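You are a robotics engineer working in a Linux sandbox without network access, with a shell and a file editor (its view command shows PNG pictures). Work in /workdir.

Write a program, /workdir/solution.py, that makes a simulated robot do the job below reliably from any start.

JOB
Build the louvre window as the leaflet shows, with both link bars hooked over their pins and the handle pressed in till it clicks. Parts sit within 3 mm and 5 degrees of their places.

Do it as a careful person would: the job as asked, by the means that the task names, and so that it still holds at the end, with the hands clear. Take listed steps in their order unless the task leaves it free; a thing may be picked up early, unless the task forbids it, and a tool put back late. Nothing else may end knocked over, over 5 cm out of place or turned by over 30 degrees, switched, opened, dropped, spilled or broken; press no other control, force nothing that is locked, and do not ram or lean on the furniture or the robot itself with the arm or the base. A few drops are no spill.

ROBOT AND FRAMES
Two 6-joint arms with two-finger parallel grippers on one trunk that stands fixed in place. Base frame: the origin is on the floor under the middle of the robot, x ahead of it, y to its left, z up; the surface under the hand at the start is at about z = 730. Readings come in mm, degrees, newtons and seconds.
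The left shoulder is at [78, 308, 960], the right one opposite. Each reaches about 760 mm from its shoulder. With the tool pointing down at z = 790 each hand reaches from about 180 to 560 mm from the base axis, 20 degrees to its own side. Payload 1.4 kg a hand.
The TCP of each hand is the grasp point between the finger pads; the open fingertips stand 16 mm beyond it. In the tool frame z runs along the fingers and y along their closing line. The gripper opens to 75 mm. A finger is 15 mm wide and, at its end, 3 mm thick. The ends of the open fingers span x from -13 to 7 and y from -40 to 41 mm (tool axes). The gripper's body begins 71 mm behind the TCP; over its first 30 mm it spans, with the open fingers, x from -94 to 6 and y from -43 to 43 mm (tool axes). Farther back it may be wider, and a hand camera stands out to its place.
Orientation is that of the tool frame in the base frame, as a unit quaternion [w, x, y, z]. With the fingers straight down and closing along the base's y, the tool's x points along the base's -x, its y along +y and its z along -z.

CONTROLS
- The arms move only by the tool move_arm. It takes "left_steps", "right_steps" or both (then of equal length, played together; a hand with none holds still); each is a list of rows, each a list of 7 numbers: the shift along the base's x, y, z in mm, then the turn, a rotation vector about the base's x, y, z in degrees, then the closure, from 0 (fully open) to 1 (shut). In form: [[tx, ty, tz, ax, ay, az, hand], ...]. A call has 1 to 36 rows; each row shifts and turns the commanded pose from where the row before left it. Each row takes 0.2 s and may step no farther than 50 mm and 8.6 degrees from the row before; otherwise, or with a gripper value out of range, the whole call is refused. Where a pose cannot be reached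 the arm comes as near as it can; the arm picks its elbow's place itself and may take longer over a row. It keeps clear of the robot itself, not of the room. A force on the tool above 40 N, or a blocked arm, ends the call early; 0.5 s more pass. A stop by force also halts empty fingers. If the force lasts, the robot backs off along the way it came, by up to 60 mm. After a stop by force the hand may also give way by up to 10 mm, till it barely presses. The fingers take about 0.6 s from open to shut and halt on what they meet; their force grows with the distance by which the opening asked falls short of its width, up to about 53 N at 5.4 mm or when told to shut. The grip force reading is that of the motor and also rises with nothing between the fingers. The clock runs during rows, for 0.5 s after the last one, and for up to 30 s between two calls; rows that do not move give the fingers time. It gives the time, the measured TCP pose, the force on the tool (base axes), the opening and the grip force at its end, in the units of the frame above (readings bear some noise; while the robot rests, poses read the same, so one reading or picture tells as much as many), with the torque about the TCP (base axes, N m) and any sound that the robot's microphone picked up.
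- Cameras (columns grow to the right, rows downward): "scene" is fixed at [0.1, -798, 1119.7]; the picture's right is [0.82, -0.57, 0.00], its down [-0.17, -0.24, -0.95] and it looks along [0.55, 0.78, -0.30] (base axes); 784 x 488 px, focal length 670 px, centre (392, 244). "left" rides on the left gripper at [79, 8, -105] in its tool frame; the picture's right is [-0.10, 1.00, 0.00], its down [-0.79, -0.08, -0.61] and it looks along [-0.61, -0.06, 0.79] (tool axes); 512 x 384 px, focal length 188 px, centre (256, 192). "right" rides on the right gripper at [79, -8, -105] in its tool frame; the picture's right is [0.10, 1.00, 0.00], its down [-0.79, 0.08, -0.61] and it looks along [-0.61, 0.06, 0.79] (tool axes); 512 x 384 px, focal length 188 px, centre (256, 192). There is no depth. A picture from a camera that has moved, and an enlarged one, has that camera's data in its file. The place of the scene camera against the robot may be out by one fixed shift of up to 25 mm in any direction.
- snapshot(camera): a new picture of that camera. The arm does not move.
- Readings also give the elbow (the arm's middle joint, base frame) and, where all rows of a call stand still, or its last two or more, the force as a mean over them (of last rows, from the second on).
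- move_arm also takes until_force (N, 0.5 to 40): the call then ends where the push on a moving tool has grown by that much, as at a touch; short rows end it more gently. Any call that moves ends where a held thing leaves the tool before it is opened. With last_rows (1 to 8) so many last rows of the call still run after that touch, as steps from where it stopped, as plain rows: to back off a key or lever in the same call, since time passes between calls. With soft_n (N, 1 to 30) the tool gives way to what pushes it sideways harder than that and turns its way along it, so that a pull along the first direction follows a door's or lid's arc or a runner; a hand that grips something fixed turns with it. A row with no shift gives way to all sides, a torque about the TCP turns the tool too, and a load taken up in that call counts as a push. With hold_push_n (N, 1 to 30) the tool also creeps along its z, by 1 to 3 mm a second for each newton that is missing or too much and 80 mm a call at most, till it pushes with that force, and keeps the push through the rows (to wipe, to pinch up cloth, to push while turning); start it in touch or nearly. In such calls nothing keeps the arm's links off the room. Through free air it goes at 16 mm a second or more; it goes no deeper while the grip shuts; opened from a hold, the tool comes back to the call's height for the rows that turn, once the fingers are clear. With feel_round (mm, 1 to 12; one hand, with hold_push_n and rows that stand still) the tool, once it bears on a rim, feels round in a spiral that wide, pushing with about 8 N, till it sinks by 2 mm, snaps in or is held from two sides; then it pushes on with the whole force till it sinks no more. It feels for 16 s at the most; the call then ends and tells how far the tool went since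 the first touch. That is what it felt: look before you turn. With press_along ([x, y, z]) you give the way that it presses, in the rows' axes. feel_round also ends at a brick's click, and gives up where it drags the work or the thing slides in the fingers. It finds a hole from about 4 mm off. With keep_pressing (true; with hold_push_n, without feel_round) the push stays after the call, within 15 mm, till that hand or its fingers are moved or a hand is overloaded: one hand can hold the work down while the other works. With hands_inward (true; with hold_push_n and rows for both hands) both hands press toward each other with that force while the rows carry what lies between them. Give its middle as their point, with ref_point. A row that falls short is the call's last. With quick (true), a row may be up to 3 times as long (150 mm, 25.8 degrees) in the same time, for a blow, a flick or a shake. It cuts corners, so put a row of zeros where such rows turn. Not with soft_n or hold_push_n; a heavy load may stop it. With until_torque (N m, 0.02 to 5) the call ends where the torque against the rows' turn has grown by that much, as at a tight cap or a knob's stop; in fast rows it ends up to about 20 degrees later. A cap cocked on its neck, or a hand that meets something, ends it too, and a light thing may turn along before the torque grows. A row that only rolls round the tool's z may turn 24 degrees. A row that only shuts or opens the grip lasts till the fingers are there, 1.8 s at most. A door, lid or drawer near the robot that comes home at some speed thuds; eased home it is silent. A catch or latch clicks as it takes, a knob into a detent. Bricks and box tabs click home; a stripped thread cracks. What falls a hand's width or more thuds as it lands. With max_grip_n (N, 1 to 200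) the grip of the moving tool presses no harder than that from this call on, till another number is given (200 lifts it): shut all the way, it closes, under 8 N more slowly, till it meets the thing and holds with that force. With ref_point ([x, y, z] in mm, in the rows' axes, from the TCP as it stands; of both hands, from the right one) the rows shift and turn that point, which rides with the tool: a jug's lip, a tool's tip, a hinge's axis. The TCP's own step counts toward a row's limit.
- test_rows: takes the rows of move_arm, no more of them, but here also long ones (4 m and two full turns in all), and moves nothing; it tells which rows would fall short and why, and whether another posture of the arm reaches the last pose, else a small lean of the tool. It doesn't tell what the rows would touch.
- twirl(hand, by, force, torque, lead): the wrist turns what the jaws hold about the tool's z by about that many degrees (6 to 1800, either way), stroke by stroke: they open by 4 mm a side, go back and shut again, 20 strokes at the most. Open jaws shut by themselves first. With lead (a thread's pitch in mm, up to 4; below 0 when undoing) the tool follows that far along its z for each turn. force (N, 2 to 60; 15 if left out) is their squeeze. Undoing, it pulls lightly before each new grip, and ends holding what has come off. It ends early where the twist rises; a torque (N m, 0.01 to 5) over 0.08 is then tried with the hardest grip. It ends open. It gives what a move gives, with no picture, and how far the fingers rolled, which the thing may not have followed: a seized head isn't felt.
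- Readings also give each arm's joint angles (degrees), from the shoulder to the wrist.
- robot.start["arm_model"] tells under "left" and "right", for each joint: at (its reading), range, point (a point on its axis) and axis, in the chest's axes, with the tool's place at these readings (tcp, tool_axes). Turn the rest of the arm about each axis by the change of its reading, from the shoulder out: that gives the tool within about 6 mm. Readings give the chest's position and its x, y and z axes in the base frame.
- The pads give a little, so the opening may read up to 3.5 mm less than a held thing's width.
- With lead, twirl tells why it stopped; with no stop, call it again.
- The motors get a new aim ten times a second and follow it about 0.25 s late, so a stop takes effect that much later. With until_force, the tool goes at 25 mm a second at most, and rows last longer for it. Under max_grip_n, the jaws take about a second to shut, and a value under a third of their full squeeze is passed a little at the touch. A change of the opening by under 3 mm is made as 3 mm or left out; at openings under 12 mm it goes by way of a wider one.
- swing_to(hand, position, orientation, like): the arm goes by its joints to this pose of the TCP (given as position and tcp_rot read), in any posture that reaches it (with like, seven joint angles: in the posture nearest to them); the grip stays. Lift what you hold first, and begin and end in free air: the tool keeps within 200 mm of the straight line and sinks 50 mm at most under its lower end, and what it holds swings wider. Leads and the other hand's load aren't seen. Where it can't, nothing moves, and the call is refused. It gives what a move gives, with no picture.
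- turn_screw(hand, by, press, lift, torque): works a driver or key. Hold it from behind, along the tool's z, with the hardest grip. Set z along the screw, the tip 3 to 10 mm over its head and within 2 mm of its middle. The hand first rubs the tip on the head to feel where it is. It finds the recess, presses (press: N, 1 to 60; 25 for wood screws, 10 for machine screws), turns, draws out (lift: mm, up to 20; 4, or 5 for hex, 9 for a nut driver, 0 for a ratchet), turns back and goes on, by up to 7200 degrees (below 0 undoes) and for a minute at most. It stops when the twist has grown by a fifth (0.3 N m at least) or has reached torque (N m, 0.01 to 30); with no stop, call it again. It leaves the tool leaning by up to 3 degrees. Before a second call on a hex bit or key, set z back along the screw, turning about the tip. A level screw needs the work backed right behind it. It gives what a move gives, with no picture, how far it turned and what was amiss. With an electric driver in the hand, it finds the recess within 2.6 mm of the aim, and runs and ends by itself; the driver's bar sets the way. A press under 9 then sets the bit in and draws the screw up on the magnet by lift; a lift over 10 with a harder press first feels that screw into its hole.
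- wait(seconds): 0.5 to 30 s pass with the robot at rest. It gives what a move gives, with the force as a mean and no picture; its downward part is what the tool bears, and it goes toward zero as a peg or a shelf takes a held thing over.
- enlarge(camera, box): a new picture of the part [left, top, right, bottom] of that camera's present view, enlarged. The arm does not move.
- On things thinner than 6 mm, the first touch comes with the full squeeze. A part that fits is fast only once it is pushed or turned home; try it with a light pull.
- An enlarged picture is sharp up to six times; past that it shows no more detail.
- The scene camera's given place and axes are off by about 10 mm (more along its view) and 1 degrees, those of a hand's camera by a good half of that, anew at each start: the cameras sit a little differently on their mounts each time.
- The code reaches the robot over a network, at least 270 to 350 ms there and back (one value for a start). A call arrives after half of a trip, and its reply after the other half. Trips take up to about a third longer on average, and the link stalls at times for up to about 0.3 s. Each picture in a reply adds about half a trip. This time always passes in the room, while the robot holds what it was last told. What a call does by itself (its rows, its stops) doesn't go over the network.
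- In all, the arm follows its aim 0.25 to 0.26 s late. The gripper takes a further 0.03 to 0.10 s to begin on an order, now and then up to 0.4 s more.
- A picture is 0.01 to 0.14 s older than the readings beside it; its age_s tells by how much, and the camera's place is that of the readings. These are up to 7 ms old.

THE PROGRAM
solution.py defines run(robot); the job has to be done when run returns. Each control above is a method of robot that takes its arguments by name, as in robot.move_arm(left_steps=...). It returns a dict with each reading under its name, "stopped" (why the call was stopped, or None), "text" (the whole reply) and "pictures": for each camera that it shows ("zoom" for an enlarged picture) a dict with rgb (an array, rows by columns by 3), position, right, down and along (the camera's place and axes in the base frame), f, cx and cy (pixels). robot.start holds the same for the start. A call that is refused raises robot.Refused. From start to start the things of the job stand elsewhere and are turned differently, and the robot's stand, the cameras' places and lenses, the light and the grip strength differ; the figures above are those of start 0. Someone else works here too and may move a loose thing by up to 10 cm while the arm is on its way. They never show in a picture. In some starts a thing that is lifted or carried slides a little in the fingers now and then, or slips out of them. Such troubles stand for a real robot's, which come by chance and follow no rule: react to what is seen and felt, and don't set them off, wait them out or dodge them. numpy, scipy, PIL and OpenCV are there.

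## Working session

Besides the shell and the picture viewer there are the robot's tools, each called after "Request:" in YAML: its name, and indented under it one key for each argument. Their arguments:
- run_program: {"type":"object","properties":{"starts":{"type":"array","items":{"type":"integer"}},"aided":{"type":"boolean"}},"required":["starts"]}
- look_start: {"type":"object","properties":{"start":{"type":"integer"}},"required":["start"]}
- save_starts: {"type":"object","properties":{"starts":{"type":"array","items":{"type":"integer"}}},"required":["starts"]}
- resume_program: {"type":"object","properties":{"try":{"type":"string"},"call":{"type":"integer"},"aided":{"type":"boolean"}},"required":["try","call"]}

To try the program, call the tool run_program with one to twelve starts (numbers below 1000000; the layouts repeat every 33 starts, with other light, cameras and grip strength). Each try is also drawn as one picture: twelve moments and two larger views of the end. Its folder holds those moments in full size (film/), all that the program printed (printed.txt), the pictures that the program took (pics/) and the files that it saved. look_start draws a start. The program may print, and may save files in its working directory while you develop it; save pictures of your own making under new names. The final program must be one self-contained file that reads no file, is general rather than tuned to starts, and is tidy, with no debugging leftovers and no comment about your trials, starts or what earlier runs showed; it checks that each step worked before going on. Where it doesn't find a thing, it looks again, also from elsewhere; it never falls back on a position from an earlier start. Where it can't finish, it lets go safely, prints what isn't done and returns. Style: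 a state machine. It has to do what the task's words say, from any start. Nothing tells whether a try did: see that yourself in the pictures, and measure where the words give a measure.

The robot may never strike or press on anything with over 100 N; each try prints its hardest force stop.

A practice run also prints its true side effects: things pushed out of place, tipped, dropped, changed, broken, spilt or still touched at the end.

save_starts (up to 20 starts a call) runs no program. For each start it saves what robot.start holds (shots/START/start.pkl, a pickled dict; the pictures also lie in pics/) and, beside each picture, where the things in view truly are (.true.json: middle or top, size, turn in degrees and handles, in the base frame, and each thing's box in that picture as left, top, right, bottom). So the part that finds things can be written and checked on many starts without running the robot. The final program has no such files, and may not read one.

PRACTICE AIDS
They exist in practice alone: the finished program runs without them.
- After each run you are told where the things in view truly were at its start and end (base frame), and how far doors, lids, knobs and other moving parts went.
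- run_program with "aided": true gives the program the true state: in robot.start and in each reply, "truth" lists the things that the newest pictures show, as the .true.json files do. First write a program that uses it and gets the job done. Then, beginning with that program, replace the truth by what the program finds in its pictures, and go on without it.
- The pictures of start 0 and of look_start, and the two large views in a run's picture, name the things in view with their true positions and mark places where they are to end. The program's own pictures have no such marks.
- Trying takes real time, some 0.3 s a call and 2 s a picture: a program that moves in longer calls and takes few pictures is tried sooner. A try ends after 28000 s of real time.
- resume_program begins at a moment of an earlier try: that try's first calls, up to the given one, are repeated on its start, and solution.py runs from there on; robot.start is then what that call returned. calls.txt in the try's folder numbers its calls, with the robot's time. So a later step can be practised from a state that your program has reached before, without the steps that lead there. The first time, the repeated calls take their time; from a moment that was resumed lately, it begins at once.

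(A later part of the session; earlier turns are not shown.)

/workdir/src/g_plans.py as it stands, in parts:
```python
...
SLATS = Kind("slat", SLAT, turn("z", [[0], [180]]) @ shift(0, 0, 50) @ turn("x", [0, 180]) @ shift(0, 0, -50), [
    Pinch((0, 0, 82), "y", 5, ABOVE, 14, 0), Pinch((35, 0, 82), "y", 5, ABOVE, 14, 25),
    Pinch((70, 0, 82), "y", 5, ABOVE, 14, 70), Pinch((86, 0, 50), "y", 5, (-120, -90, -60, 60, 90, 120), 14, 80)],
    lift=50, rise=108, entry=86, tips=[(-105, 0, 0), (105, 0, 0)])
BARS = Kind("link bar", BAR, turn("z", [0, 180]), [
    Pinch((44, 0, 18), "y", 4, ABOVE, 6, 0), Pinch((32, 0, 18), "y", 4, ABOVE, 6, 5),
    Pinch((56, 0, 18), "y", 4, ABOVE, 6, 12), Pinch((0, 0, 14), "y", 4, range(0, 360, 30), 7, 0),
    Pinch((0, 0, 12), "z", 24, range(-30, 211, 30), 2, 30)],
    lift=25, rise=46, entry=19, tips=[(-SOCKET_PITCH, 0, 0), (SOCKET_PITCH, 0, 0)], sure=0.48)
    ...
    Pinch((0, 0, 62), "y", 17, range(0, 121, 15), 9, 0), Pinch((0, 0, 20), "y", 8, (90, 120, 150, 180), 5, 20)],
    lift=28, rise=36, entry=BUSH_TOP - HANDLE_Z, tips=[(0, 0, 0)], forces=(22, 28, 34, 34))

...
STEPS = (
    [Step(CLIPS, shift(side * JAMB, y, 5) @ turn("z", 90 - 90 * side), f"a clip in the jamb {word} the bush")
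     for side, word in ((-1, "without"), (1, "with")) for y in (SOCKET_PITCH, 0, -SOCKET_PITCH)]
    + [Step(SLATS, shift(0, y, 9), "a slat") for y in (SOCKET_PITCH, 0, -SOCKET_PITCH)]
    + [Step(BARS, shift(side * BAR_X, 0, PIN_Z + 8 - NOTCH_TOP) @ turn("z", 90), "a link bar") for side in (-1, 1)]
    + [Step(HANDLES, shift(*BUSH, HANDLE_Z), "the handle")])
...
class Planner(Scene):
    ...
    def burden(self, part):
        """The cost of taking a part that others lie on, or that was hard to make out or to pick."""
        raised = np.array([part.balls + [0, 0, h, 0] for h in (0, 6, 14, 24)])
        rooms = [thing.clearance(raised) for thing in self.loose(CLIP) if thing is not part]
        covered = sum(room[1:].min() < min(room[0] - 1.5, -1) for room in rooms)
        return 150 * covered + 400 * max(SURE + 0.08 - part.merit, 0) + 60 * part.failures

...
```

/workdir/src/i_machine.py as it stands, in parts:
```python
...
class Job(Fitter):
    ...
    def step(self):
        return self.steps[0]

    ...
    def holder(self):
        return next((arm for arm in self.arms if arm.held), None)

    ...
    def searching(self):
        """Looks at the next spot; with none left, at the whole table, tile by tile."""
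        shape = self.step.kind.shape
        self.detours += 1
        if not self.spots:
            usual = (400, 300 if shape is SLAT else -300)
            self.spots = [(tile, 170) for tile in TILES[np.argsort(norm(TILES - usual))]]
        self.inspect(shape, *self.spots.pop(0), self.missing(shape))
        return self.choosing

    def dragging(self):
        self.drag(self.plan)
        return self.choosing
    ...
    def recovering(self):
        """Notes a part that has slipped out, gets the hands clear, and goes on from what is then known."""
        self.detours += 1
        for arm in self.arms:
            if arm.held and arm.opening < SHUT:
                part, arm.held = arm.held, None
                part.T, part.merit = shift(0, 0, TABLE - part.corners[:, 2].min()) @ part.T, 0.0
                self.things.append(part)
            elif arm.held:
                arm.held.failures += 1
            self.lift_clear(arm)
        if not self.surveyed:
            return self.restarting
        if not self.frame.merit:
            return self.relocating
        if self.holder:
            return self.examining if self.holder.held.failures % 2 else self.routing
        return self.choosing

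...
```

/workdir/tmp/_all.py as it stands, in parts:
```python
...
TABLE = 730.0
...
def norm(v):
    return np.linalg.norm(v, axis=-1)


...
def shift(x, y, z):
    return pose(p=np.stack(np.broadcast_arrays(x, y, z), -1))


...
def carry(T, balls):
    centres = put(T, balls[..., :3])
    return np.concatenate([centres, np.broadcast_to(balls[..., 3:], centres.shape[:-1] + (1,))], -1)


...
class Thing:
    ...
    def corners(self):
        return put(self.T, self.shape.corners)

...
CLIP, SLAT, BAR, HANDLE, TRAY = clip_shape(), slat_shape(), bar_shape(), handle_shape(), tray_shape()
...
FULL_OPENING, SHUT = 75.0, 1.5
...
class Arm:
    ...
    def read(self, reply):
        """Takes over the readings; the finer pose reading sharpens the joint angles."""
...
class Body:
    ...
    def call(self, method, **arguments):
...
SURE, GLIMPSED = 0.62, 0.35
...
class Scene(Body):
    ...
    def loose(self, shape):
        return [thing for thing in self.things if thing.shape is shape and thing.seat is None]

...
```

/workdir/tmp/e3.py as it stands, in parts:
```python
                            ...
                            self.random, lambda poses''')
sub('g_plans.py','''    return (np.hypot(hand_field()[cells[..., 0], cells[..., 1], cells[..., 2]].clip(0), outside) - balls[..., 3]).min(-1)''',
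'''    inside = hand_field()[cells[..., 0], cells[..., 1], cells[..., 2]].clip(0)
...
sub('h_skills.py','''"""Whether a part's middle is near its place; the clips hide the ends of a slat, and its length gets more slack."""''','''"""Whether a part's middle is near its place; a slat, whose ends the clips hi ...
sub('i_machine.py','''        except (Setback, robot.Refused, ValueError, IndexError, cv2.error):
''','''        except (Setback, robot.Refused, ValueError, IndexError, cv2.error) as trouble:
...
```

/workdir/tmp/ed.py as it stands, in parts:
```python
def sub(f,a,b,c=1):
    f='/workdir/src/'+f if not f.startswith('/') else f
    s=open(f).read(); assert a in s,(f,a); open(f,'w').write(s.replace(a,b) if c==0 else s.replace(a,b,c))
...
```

View /workdir/tmp/s1.png

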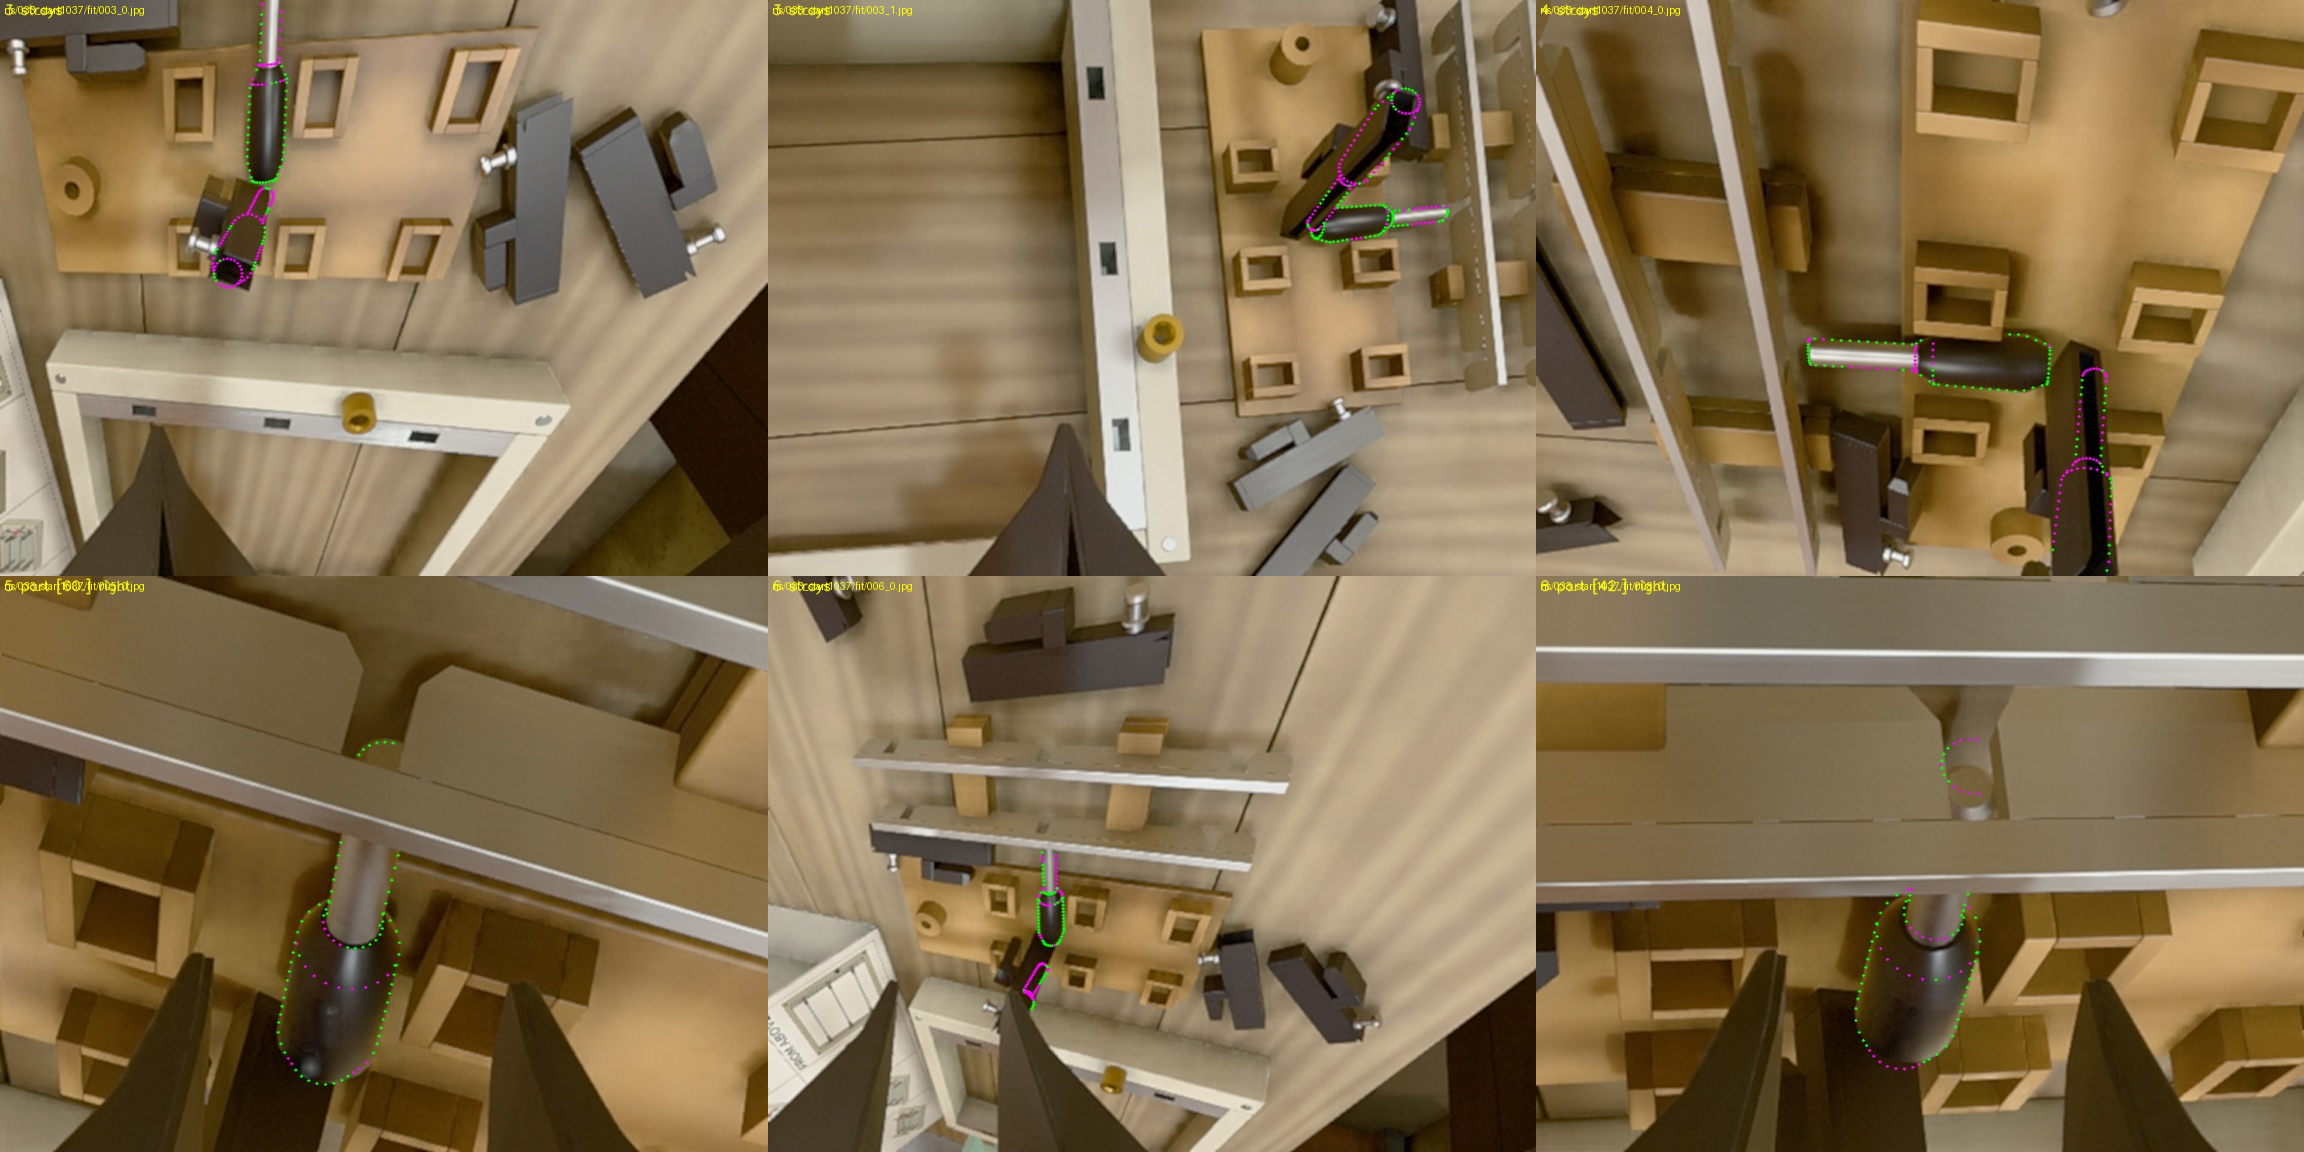

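```bash
cd /workdir; for f in runs/0[12]*/out.txt runs/03[01]*/out.txt; do n=$(grep -n "HEARD.*left the tool" $f | cut -d: -f1); for k in $n; do echo "== $f"; sed -n "$((k-4)),$((k+2))p" $f | grep -v CUT | cut -c1-150; done; done 2>/dev/null | head -150; ls -d runs/* | wc -l
```

```text
== runs/026_start56/out.txt
[2807]    move left 7 to [446.7 355.4 839. ] err [-1.2  0.7 -1.4] dq [-0.2  0.1  0.1  0.1 -0.1 -0.3] F [-1.6  0.2  0.5] w 28.9 
[2810]    move left 6 to [446.7 355.4 839. ] err [-1.1 -0.  -0. ] dq [-0.  -0.2  0.3 -0.1 -0.  -0. ] F [-1.1 -0.2 -0.1] w 28.9 
[2814]    move left 4 to [458.1 355.4 822.6] err [-0.1 -0.4 -0.5] dq [ 0.1  0.1  0.  -0.   0.   0. ] F [-2.7 -0.1  1. ] w 28.9 
[2817] closed left short -0.4 width 4.8 5 [-0.1 -1.7 -0.3 -0.3  0.1  0.2]
[2824]    HEARD 446 stopped in row 6 (left hand): the held thing left the tool; the commanded pose is now the measured one
[2824]    move left 6 to [458.  353.7 872.3] err [1.7 1.4 1.8] dq [-0.  -0.1 -0.1 -0.3  0.3 -0. ] F [ 1.2 -0.5 -1.4] w 0.0 STOPPED
== runs/028_start133/out.txt
[1875] FIT 142 part [76.] 0.76 356 [-1.1  0.2  1.1 -0.4  0.  -0.3] | err [ 0.2  2.4 -1. ]
[1878]    move right 7 to [ 462.1 -294.1  781.3] err [-0.5 -0.2  1. ] dq [-0.  -0.1 -0.2  0.5  0.  -0. ] F [-1.   0.2 -0.1] w 27.6 
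[1880]    move right 4 to [ 466.3 -294.3  761.8] err [-0.9  0.6  1.5] dq [ 0.1 -0.2 -0.   0.4  0.1 -0. ] F [-1.1  0.3  1.1] w 27.6 
[1881] closed right short 1.7 width 3.6 4 [-0.6  0.1  1.7 -0.1  0.1  0. ]
[1884]    HEARD 432 stopped in row 3 (right hand): the held thing left the tool; the commanded pose is now the measured one
[1884]    move right 3 to [ 465.7 -294.2  788.5] err [1.5 0.1 3.4] dq [-0.  -0.4 -0.2  0.2 -0.1  0. ] F [-0.3  0.4 -1.6] w 0.0 STOPPED
== runs/029_start115/out.txt
[1730] FIT 125 part [86.] 0.86 219 [-2.3 -0.9  1.5 -0.6 -0.1 -0.1] | err [-1.3 -0.5  0.5]
[1734]    move right 7 to [ 395.  -247.3  773.6] err [-1.  0. -1.] dq [-0.   0.2  0.2 -0.2 -0.2 -0.2] F [-2.3  0.6  1.9] w 28.0 
[1736]    move right 4 to [ 410.  -247.4  760.3] err [-1.9  1.5  0.6] dq [ 0.4 -0.4  0.3  0.3  0.1  0.1] F [-4.   0.2  4.9] w 28.3 
[1738] closed right short 1.8 width 3.6 4 [ 0.6 -0.4  1.7 -0.4 -0.1 -0.3]
[1741]    HEARD 356 stopped in row 3 (right hand): the held thing left the tool; the commanded pose is now the measured one
[1741]    move right 3 to [ 410.5 -247.8  787. ] err [4.3 2.1 4.5] dq [-0.1 -0.5 -0.5  0.2 -0.6  0. ] F [ 0.1  0.1 -1.6] w 0.0 STOPPED
== runs/030_start61/out.txt
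[1851] FIT 112 part [80.] 0.80 374 [ 0.8 -1.3  0.4  0.2 -0.2 -0.1] | err [0.3 3.  0. ]
[1856]    move left 7 to [453.1 292.6 838.1] err [-0.4 -0.7 -0.4] dq [ 0.1  0.4 -0.6  0.8 -0.2 -0.2] F [-5.   0.1 -0.3] w 28.8 
[1858]    move left 4 to [461.3 292.8 819.8] err [-0.7  0.9 -0.1] dq [-0.2  0.1 -0.1  0.3 -0.2 -0.2] F [-1.2 -1.   1.2] w 28.8 
[1861] closed left short 0.2 width 4.8 5 [ 1.9  1.4  0.4 -0.1 -0.4 -0.1]
[1865]    HEARD 374 stopped in row 6 (left hand): the held thing left the tool; the commanded pose is now the measured one
[1865]    move left 6 to [463.2 294.1 870.2] err [10.5 -0.6 12. ] dq [ 0.  -1.  -0.8 -1.1 -0.1  0. ] F [ 0.7 -0.5 -1.7] w 0.0 STOPPED
== runs/031_start109/out.txt
[1985]    move left 7 to [408.4 302.1 841.4] err [-0.3 -1.8  0.4] dq [ 0.3 -0.1  0.1  0.   0.1  0.2] F [ 0.3 -0.5  1.5] w 29.2 
[1988]    move left 6 to [408.4 302.1 841.4] err [-0.  -1.2 -0.1] dq [ 0.3  0.  -0.   0.   0.2  0.3] F [-0.4  0.1  1.2] w 29.2 
[1992]    move left 4 to [412.6 302.2 821.8] err [-0.9  0.5 -1.4] dq [-0.2  0.2 -0.   0.1 -0.3  0.1] F [-3.7 -0.6 -0.2] w 29.2 
[1994] closed left short -1.1 width 4.8 5 [-0.9  0.5 -1.4 -0.3  0.3 -0.1]
[2000]    HEARD 289 stopped in row 6 (left hand): the held thing left the tool; the commanded pose is now the measured one
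[2000]    move left 6 to [411.8 302.7 870.5] err [ 3.1 -0.5 -0.3] dq [ 0.  -0.4  0.6 -1.5 -0.2 -0. ] F [-1.3 -0.7 -1.2] w 0.0 STOPPED
== runs/031_start112/out.txt
[ 566]    move right 4 to [ 512.7 -406.5  781.6] err [ 0.1 -0.3  0.8] dq [-0.  -0.1  0.1 -0.   0.  -0. ] F [-0.2  0.2 -1.6] w 32.3 
[ 566] STATE routing call 79 step 1
[ 566] routing right inf
[ 566] STATE passing call 79 step 1
[ 572]    HEARD 80 stopped in row 7 (right hand): the held thing left the tool; the commanded pose is now the measured one
[ 572]    move right 20 to [443.6  53.6 864.1] err [  71.5 -320.6  -44.3] dq [-33.5   8.6 -16.5  36.1  26.   42.2] F [-0.2 -0.4  0.2] w 0.0 STOPPED
83
```

```bash
cd /workdir; cat src/e_motion.py
```

```text
# ---------------------------------------------------------------- calibration

class Calibration:
    """Finds the arms' errors from all sightings of the fingers and of landmarks that lie flat on the table."""

    DOUBT = np.r_[1, 0.4, 0.6, 2.5, 2, 2.8, 0.4, 0.6, 9, 2.5, 2.5, 0.45, 0.45, 3.5, 3.5, 6, 0.35, 0.35, 0.35]
    USUAL = np.array([20.0, 25, 100, 50, 90, 0])
    SCATTER = np.array([0.7, 0.7, 0.7, 0.12, 0.12, 0.12])
    FLAT = np.eye(6)[[0, 1, 5]]

    def __init__(self, arms):
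        self.arms, self.landmarks = arms, []
        self.sightings = {arm: [] for arm in arms}

    def add(self, outline, on_hand=False):
        """Notes where a camera stood, in the axes of the thing that it saw."""
        view, thing = outline.view, outline.thing
        if not on_hand and thing not in self.landmarks:
            self.landmarks.append(thing)
        A, b = outline.equations()
        lever = about_origin(view.eye) @ np.kron(np.eye(2), thing.T[:3, :3])
        H, g = lever.T @ A @ lever, -lever.T @ b
        soften = np.linalg.inv(np.eye(6) + H * (self.SCATTER * (0.4 if on_hand else 1)) ** 2)
        H = soften @ H + np.diag([1e-3] * 3 + [1e-2] * 3)
        seen = nudge(inv(thing.T) @ view.T, np.linalg.solve(H, soften @ g))
        landmark = -1 if on_hand else self.landmarks.index(thing)
        self.sightings[view.arm].append((view.motors, seen, np.linalg.cholesky((H + H.T) / 2).T, landmark))

    def misses(self, x):
        """Weighted misses for each row of x: both arms' errors, then a nudge for each landmark.

        Besides the sightings it counts that the fingertips usually lie within some mm of where they are read.
        """
        marks = nudge(np.array([thing.T for thing in self.landmarks]), x[:, 38:].reshape(len(x), -1, 3) @ self.FLAT)
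        out = []
        for k, arm in enumerate(self.arms):
            errors = x[:, None, 19 * k:19 * k + 19]
            usual = arm.fk(self.USUAL + arm.deflection(self.USUAL, errors), arm.base(errors))
            out.append(gap(usual, arm.fk(self.USUAL, arm.drawn_base)) * [0.3, 0.17, 0.3, 0, 0, 0])
            if self.sightings[arm]:
                motors, seen, weights, landmark = map(np.array, zip(*self.sightings[arm]))
                cameras = np.where(landmark[:, None, None] < 0, arm.mount(errors),
                                   inv(marks)[:, landmark] @ arm.camera(motors, errors))
                out.append(np.einsum("nij,xnj->xni", weights, gap(cameras, seen)))
        return np.concatenate(out, 1)

    def solve(self):
        prior = np.diag(1 / np.r_[self.DOUBT, self.DOUBT, [200, 200, 50] * len(self.landmarks)] ** 2)
        for _ in range(3):
            x = np.concatenate([arm.errors for arm in self.arms] + [np.zeros(3 * len(self.landmarks))])
            misses = self.misses(x + 0.001 * np.eye(len(x) + 1, len(x), -1))
            trust = (1 + np.sum(misses[0] ** 2, 1, keepdims=True) / 25) ** -0.5
            J, r = ((misses[1:] - misses[0]) * trust).reshape(len(x), -1).T / 0.001, (misses[0] * trust).ravel()
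            x -= np.linalg.solve(J.T @ J + prior, J.T @ r + prior @ x)
            for k, arm in enumerate(self.arms):
                arm.errors = x[19 * k:19 * k + 19]
            for thing, step in zip(self.landmarks, x[38:].reshape(-1, 3)):
                thing.T = nudge(thing.T, step @ self.FLAT)
        self.cov, self.chi = np.linalg.inv(J.T @ J + prior), np.sum(misses[0] ** 2, 1)  #DEV


# ---------------------------------------------------------------- moving and looking

ROW_MM, ROW_DEGREES = 38.0, 7.0
CEILING = 1300.0
LEAST_STEP = np.array([0.08, 0.1, 0.1, 0.15, 0.2, 0.2])
REST = np.array([-20.0, 5, 108, 67, 90, 0])
JOINT_COST = np.array([1.3, 1.3, 1.1, 1.0, 1.0, 0.9])
TRUNK = block((-150, 30), (-60, 60), (0, 600))
SLAB = block((-1, 1), (-1, 1), (0.92, 1)) * PLATFORM_CORNER - TABLE * UP
PLATFORM = Shape([SLAB, TRUNK], 400, boxes=[np.vstack([SLAB, [0, 0, 0]]), TRUNK])


def between(balls, others):
    """The least distance from each set of balls to the other balls."""
    flat = balls.reshape(-1, 4)
    low, high = (others[:, :3] - others[:, 3:]).min(0), (others[:, :3] + others[:, 3:]).max(0)
    near = np.maximum(low - flat[:, :3], flat[:, :3] - high).max(1) < flat[:, 3] + 60
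    room = np.full(len(flat), 60.0)
    if near.any():
        room[near] = (cdist(flat[near, :3], others[:, :3]) - others[:, 3]).min(1) - flat[near, 3]
    return room.reshape(balls.shape[:-1]).min(-1)


def fill(path, step):
    """The joint path with points put in, so that no joint moves by more than step between two."""
    legs = [np.linspace(a, b, int(np.abs(b - a).max() / step) + 2)[1:] for a, b in zip(path[:-1], path[1:])]
    return np.vstack([path[0], *legs])


class Body:
    """The robot as a whole: takes pictures, and moves the arms clear of the things that it knows of."""

    def __init__(self, robot):
        self.robot = robot
        self.left, self.right = self.arms = [Arm(side, robot.start) for side in ("left", "right")]
        self.things = []
        self.random = np.random.default_rng(0)
        self.clicks = 0

    def other(self, arm):
        return self.right if arm is self.left else self.left

    # -- room

    def balls(self, arm, q=None, opening=None, load=True):
        """The arm as balls, with the part that it holds."""
        q = arm.q if q is None else q
        balls = arm.balls(q, arm.opening if opening is None else opening)
        if load and arm.held:
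            balls = np.concatenate([balls, carry(arm.fk(q) @ arm.grip, arm.held.shape.balls)], -2)
        return balls

    def apart(self, balls, skip=(), most=30.0):
        """The least distance from each set of balls to the things on the table, up to a bound."""
        return np.min([thing.clearance(balls, most) for thing in self.things if thing not in skip], 0)

    def clearance(self, balls, skip=(), most=30.0):
        """The same, with the table and the cloths that hang above it."""
        room = np.minimum(balls[..., 2] - balls[..., 3] - TABLE, CEILING - balls[..., 2] - balls[..., 3]).min(-1)
        return np.minimum(room, self.apart(balls, skip, most))

    def room(self, arm, q, others, opening=None):
        """Clearance of the arm at these joint angles; the other arm counts as 12 mm thicker than it is."""
        balls = self.balls(arm, q, opening)
        return np.min([self.clearance(balls), between(balls, others) - 12, arm.own_room(q, balls)], 0)

    def route(self, arm, goal, others, opening=None, margin=14.0):
        """A short, free joint path to the goal, or None: a road map whose edges are checked when needed."""
        ends = np.array([arm.q, goal])
        ends_room = self.room(arm, ends, others, opening)
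        if ends_room[1] < -2:
            dbg.log("goal blocked", arm.side, ends_room, self.clearance(self.balls(arm, goal, opening)))  #DEV
            return None

        def is_free(a, b):
            q = fill([a, b], 2.0)
            tools = arm.fk(np.vstack([q, ends]))[:, :3, 3]
            needed = np.minimum((ends_room - 2 + 0.25 * cdist(tools[:-2], tools[-2:])).min(1), margin)
            return all((self.room(arm, q[k::3], others, opening) >= needed[k::3]).all() for k in range(min(3, len(q))))

        if is_free(*ends):
            arm.trail.extend(ends)
            return ends
        tools = arm.fk(ends)
        lifts = [shift(0, 0, h) @ tools for h in (40, 90, 150)] + [tools @ shift(0, 0, -h) for h in (50, 110)]
        nodes, more = ends, np.vstack([REST, arm.ik(np.vstack(lifts)), *arm.trail])
        cost, checked = np.zeros((0, 0)), set()
        for spread in (12, 20, 28):
            mix = np.clip(self.random.uniform(-0.4, 1.4, (500, 1)) + self.random.normal(0, 0.15, (500, 6)), 0, 1)
            more = np.vstack([more, ends[0] + mix * (ends[1] - ends[0]) + self.random.normal(0, spread, (500, 6))])
            more = more[arm.room(more) > 2][:280]
            nodes, more = np.vstack([nodes, more[self.room(arm, more, others, opening) > margin][:80]]), more[:0]
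            known, cost = cost, cdist(nodes * JOINT_COST, nodes * JOINT_COST) ** 1.15 + 20
            cost[:len(known), :len(known)] = known
            for _ in range(120):
                lengths, before = dijkstra(cost, indices=0, return_predecessors=True)
                if np.isinf(lengths[1]):
                    break
                chain = [1]
                while chain[0]:
                    chain.insert(0, before[chain[0]])
                for edge in zip(chain[:-1], chain[1:]):
                    if edge not in checked and not is_free(*nodes[list(edge)]):
                        cost[edge] = cost[edge[::-1]] = np.inf
                        break
                    checked.add(edge)
                else:
                    arm.trail.extend(nodes[chain])
                    return nodes[chain]
        dbg.log("no route", arm.side, ends_room, len(nodes), ends)  #DEV
        return None

    # -- moving

    @staticmethod
    def pace(arm, path, speed):
        """The joint path cut into rows of at most speed mm, eased in and out."""
        q = fill(path, 1.0)
        tools = arm.fk(q)
        steps = gap(tools[1:], tools[:-1])
        spin = np.maximum(norm(steps[:, 3:]), np.abs(np.diff(q, axis=0)).max(1))
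        way = np.r_[0, np.cumsum(np.maximum(norm(steps[:, :3]) / speed, spin / min(ROW_DEGREES, speed / 2)) + 1e-9)]
        count = int(np.ceil(way[-1] + 0.9))
        strides = np.r_[0.55, np.ones(count - 2), 0.55] if count > 2 else np.ones(count)
        marks = np.cumsum(strides) / strides.sum() * way[-1]
        return np.stack([np.interp(marks, way, column) for column in q.T], -1)

    def call(self, method, **arguments):
        reply = getattr(self.robot, method)(**arguments)
        if "left_position" in reply:
            for arm in self.arms:
                arm.read(reply)
        dbg.called(method, reply)  #DEV
        self.clicks += bool(re.search("snap|click", str(reply.get("heard"))))
        return reply

    def send(self, aims, rest=0):
        """Plays the arms' motor aims, a row for each, led by the held part's weight; tells whether all rows ran."""
        rows, passed = {}, {}
        for arm, series in aims.items():
            leads, rows[arm], passed[arm] = arm.bearing(series), [], [arm.aim]
            tools = arm.fk(np.vstack([arm.aim + arm.lead, series + leads]), arm.drawn_base)
            for step, aim in zip(gap(tools[1:], tools[:-1]), series):
                parts = int(max(norm(step[:3]) / 49.5, norm(step[3:]) / 8.5)) + 1
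                rows[arm] += [[*map(float, step / parts), arm.closure]] * parts
                passed[arm] += list(np.linspace(passed[arm][-1], aim, parts + 1)[1:])
            arm.aim, arm.lead = series[-1], leads[-1]
        count = max(map(len, rows.values())) + rest
        for arm in rows:
            rows[arm] += [[0.0] * 6 + [arm.closure]] * (count - len(rows[arm]))
        for k in range(0, count, 36):
            reply = self.call("move_arm", **{arm.side + "_steps": rows[arm][k:k + 36] for arm in rows})
            short = re.search(r"out of reach.*?row (\d+)", reply["text"])
            if reply["stopped"] or short:
                dbg.log("CUT", reply["stopped"], [l for l in reply["text"].splitlines() if "out of reach" in l])  #DEV
                for arm in rows:
                    last = [arm.motors] if reply["stopped"] else passed[arm][:k + int(short[1]) + 1][-2:]
                    arm.aim = np.clip(arm.motors, np.min(last, 0), np.max(last, 0))
                    arm.lead = arm.bearing(arm.aim) * (not reply["stopped"])
                return False
        return True

    def follow(self, plans, rest=0, trust=0.35):
        """Moves the arms through rows of true joint angles; each aim leads its joint by that joint's friction.

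        In free air, a joint that slid to its end tells where its aim really is; trust is the share taken over.
        """
        aims, ends = {}, {}
        for arm, rows in plans.items():
            motors, aim, slid, aims[arm] = arm.motors, arm.aim, np.zeros(6), []
            for q in rows:
                step = q - arm.deflection(q) - motors
                onward = step * slid > 0
                moves = onward | (np.abs(step) > LEAST_STEP)
                slid = np.where(moves, slid * onward + step, slid)
                motors = motors + step * moves
                aim = np.where(moves, motors + arm.friction(q) * np.sign(step), aim)
                aims[arm].append(aim)
            ends[arm] = motors, np.abs(slid) > 0.25
        done = self.send({arm: np.array(series) for arm, series in aims.items()}, rest)
        dbg.moved(self, plans, done)  #DEV
        if any(arm.held and arm.opening < SHUT for arm in self.arms):
            raise Setback("the part has slipped out")
        if not done:
            raise Stopped("an arm was stopped on its way")
        for arm, (motors, telling) in ends.items():
            arm.aim = arm.aim + trust * np.clip(arm.motors - motors, -1.5, 1.5) * telling

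    def ways(self, goals):
        """Rows that take the arms to their goals, in an order in which they can go one after the other; or None."""
        for order in itertools.permutations(goals):
            plans, at = {}, {}
            for arm in order:
                other, opening = self.other(arm), arm.opening if arm.held else FULL_OPENING * (1 - arm.closure)
                path = self.route(arm, goals[arm], self.balls(other, at.get(other)), opening)
                if path is None:
                    break
                plans[arm], at[arm] = self.pace(arm, path, ROW_MM), goals[arm]
            else:
                return plans
        return None

    def travel(self, goals):
        """Takes one or both arms to joint goals through free air; where they bar each other, by way of their rests."""
        for _ in range(5):
            out = [{arm: REST} for arm in self.arms if np.abs(arm.q - REST).max() > 4]
            plans = next(filter(None, map(self.ways, [goals, *out])), None)
            if plans is None:
                break
            for some in [plans] if self.keep_apart(plans) else [{arm: plans[arm]} for arm in plans]:
                self.follow(some)
                for arm, rows in some.items():
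                    self.take_stock(arm, rows[-1])
            if all(np.abs(arm.q - q).max() < 4 for arm, q in goals.items()):
                return
        raise Setback("there is no free way for the arms")

    def take_stock(self, arm, q):
        """An arm that ends far from its goal in free air has met something, or else its aim was misjudged."""
        miss = arm.q - q
        excess = miss - np.clip(miss, -1.5, 1.5)
        if excess.any() and norm(arm.force) > 13:
            self.ease_off(arm)
            raise Stopped(f"the {arm.side} arm has met something")
        arm.aim = arm.aim + excess

    def ease_off(self, arm, rows=3):
        self.send({arm: np.linspace(arm.aim, arm.motors, rows + 1)[1:]})

    def keep_apart(self, plans):
        if len(plans) < 2:
            return True
        count = max(map(len, plans.values()))
        one, two = (self.balls(arm, rows[np.minimum(np.arange(count), len(rows) - 1)]) for arm, rows in plans.items())
        return min(between(a, b) for a, b in zip(one, two)) > 30

    def line(self, arm, *poses):
        """Joint angles along straight lines through tool poses."""
        lines = []
        for start, goal in zip(poses, poses[1:]):
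            step = gap(goal, start)
            count = int(max(norm(step[:3]) / 6, norm(step[3:]) / 3)) + 2
            lines.append(arm.ik(nudge(start, np.linspace(0, 1, count)[:, None] * step), margin=-1.5))
        if np.isnan(np.vstack(lines)).any():
            raise Setback(f"the {arm.side} hand can't go straight to where it should")
        return np.vstack(lines)

    def glide(self, arm, *goals, speed=15.0, trust=0.35):
        """Moves the tool along straight lines through the poses."""
        self.follow({arm: self.pace(arm, self.line(arm, arm.tool, *goals), speed)}, trust=trust)

    def settle(self, arm, goal, way, within, points=np.zeros((1, 3))):
        """Comes to a pose in free air along a way, with all joints sliding to the last.

        It tries again while points that ride with the tool miss their places.
        """
        q, before = self.line(arm, goal, shift(*(-8 * way)) @ goal)[[0, -1]]
        run_up = np.copysign(np.maximum(np.abs(before - q), 0.5), before - q + 0.05)
        far = False
        for _ in range(4):
            rows = self.pace(arm, self.line(arm, arm.tool, arm.fk(q + run_up)), 15)
            self.follow({arm: np.vstack([rows, q + np.outer([0.65, 0.35, 0.12, 0], run_up)])}, trust=0.65)
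            miss = put(arm.tool, points) - put(goal, points)
            if norm(miss - 0.65 * np.outer(miss @ way, way)).max() < within:
                return
            if far and norm(miss).max() > 6:
                raise Setback(f"something is in the {arm.side} hand's way")
            far = norm(miss).max() > 6

    def bear_down(self, arm, goal, force, point):
        """Moves to a pose while pushing down with a force at a point, and eases off again."""
        q = self.pace(arm, self.line(arm, arm.tool, goal), 10)
        leads = arm.yielding(q, -force * UP, put(arm.fk(q) @ inv(arm.tool), point))
        rising = np.linspace(arm.q, q[0] + leads[0], 3 + int(force / 5))[1:]
        with contextlib.suppress(Stopped):
            self.follow({arm: np.vstack([rising, q + leads])}, rest=1, trust=0)
        self.ease_off(arm, 2 + int(force / 10))

    def set_fingers(self, arm, opening):
        arm.closure = float(np.clip(1 - opening / FULL_OPENING, 0, 1))
        self.send({each: each.aim[None] for each in self.arms if each is arm or each.held})

    # -- looking

    def look(self, arm, points=None, margin=12.0):
        """A picture from a hand's camera: its whole view, or the part that holds the points, with a margin (mm)."""
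        if points is None:
            picture = self.call("snapshot", camera=arm.side)["pictures"][arm.side]
        else:
            whole = arm.lens
            size, local = np.array(whole["rgb"].shape[1::-1]), put(inv(arm.camera(arm.motors)), points)
            depth = np.maximum(local[:, 2:], 30)
            pixels, rim = local[:, :2] / depth * whole["f"] + [whole["cx"], whole["cy"]], margin * whole["f"] / depth
            low, high = np.clip([(pixels - rim).min(0), (pixels + rim).max(0)], 0, size)
            span = size * np.clip(((high - low) / size).max(), 1 / 6, 1)
            corner = np.clip((low + high - span) / 2, 0, size - span)
            box = [int(edge) for edge in np.r_[corner, corner + span].round()]
            picture = self.call("enlarge", camera=arm.side, box=box)["pictures"]["zoom"]
        view = View(picture, arm, np.vstack([self.balls(each, load=False) for each in self.arms]))
        dbg.seen(view)  #DEV
        return view

    def vantage(self, arm, points, distances, cost, others, skip=()):
        """Joint angles from which the arm's camera has a free sight of the points, or None.

        cost(directions, q) rates the directions from the points to the camera; a degree of travel counts 1.
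        The others are the other arm's balls in each of its postures; in the first it must not block the sight.
        Places with a straight way to the arm's rest go first.
        """
        count, target = 16000, points.mean(0)
        rise = np.arcsin(self.random.uniform(0.45, 1, count))
        azimuth, roll = self.random.uniform(-np.pi, np.pi, (2, count))
        directions = np.c_[np.cos(rise) * np.cos(azimuth), np.cos(rise) * np.sin(azimuth), np.sin(rise)]
        eyes = target + directions * self.random.uniform(*distances, (count, 1))
        rays = np.c_[self.random.uniform(-0.55, 0.55, count), self.random.uniform(-0.55, -0.25, count), np.ones(count)]
        sights = heading(-directions, np.c_[np.cos(roll), np.sin(roll), 0 * roll], eyes)
        cameras = sights @ inv(heading(rays, [1, 0, 0]))
        q = arm.ik(cameras @ inv(arm.mount()), margin=5)
        directions, eyes, cameras, q = (each[np.isfinite(q[:, 0])] for each in (directions, eyes, cameras, q))
        local = put(inv(cameras), points)
        u, v = np.abs(local[..., 0] / local[..., 2]), local[..., 1] / local[..., 2]
        share = np.clip((PLATFORM_CORNER[2] - points[:, 2]) / (eyes[:, 2:] - points[:, 2]), 0, 1)
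        behind_platform = (PLATFORM_CORNER[0] - points[:, 0] - share * (eyes[:, :1] - points[:, 0])) / 200
        lost = np.max([u - 1.25, -0.95 - v, v + 0.1 - 0.3 * np.maximum(u - 0.35, 0), behind_platform], 0)
        costs = norm((q - arm.q) * JOINT_COST) + cost(directions, q) + 1500 * np.clip(lost, 0, 0.3).mean(1)
        options = []
        for batch in np.array_split(np.argsort(costs)[:800], 20):
            if not len(batch) or len(options) >= 50:
                break
            for k in batch[self.room(arm, q[batch], np.vstack(others)) > 20]:
                sight = beads(target + 45 * directions[k], eyes[k], 4, 8)
                if self.clearance(sight, skip) > 0 and between(sight, others[0]) > 15:
                    options.append(q[k])
                    if self.room(arm, fill([REST, q[k]], 5), others[0]).min() > 12:
                        return q[k]
        return options[0] if options else None
```

```bash
cd /workdir; cp -r src src_032
python - <<'EOF'
import sys; sys.path.insert(0,'tmp')
from ed import *
sub('g_plans.py','tips=[(0, 0, 0)], forces=(22, 28, 34, 34))','tips=[(0, 0, 0)], forces=(22, 28, 34, 34), sure=0.5)')
sub('g_plans.py','for thing in self.loose(CLIP) if thing is not part]\n        covered','for thing in self.loose(part.shape) if thing is not part]\n        covered')
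sub('i_machine.py','''        self.detours += 1
        for arm in self.arms:
            if arm.held and arm.opening < SHUT:
                part, arm.held = arm.held, None
                part.T, part.merit = shift(0, 0, TABLE - part.corners[:, 2].min()) @ part.T, 0.0
                self.things.append(part)
''','''        self.detours += 1
        slipped = None
        for arm in self.arms:
            if arm.held and arm.opening < SHUT:
                slipped, arm.held = arm.held, None
                slipped.T, slipped.merit = shift(0, 0, TABLE - slipped.corners[:, 2].min()) @ slipped.T, 0.0
                self.things.append(slipped)
                self.spots.insert(0, (slipped.centre, slipped.shape.radius + 100))
''')
sub('i_machine.py','''self.holder.held.failures % 2 else self.routing
        return self.choosing''','''self.holder.held.failures % 2 else self.routing
        return self.searching if slipped else self.choosing''')
EOF
cat > tmp/droptest.py <<'EOF'
import os
_TESTS = eval(open('/workdir/tmp/droptests.txt').read())
_index, _when, _share = _TESTS[int(os.getcwd().split('start')[-1].split('_')[0])]
PATIENCE = 10
_Job = Job


class Job(_Job):
    dropped, target, now, spares = False, None, '', ()

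    def surveying(self):
        state = super().surveying()
        self.steps = [STEPS[_index]]
        return state

    def missing(self, shape):
        return {BAR: 2, SLAT: 3, HANDLE: 1, CLIP: 6}[shape]

    def choose(self, step, parts):
        parts = [p for p in parts if all(norm((p.centre - c) * [0.4, 1, 1]) > 10 for c in self.spares)]
        return super().choose(step, parts)

    def routing(self):
        if not self.dropped:
            self.spares = [part.centre for part in self.loose(self.step.kind.shape)]
        return super().routing()

    def passing(self):
        self.now = 'passing'
        return super().passing()

    def lining_up(self):
        self.now = 'lining'
        return super().lining_up()

    def inserting(self):
        if self.step.kind in (SLATS, BARS):
            dbg.log('TEST DONE')
            return None
        return super().inserting()

    def send(self, aims, rest=0):
        arm = self.holder
        if not self.dropped and arm in aims and len(aims[arm]) > 4 and self.now and _when in ('any', self.now):
            self.dropped = True
            n = max(1, int(len(aims[arm]) * _share))
            _Job.send(self, {arm: aims[arm][:n]})
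            dbg.log('DROP at', arm.held.centre)
            rows = [[0.0] * 6 + [max(0, 1 - (arm.opening + 24) / 75)]] * 5 + [[0.0] * 6 + [1.0]] * 4
            self.call('move_arm', **{arm.side + '_steps': rows})
            return False
        return _Job.send(self, aims, rest)
EOF
echo "{1030:(9,'any',0.3),1031:(9,'any',0.6),1032:(10,'any',0.12),1035:(10,'any',0.2),1037:(11,'any',0.85),1040:(6,'any',0.25),1041:(7,'any',0.15),1042:(8,'any',0.85)}" > tmp/droptests.txt
python build.py tmp/droptest.py; cat tmp/resume.txt
```

```text
/workdir/runs/019_start36/st/375_picking.pkl choosing job.steps=STEPS[11:]
```

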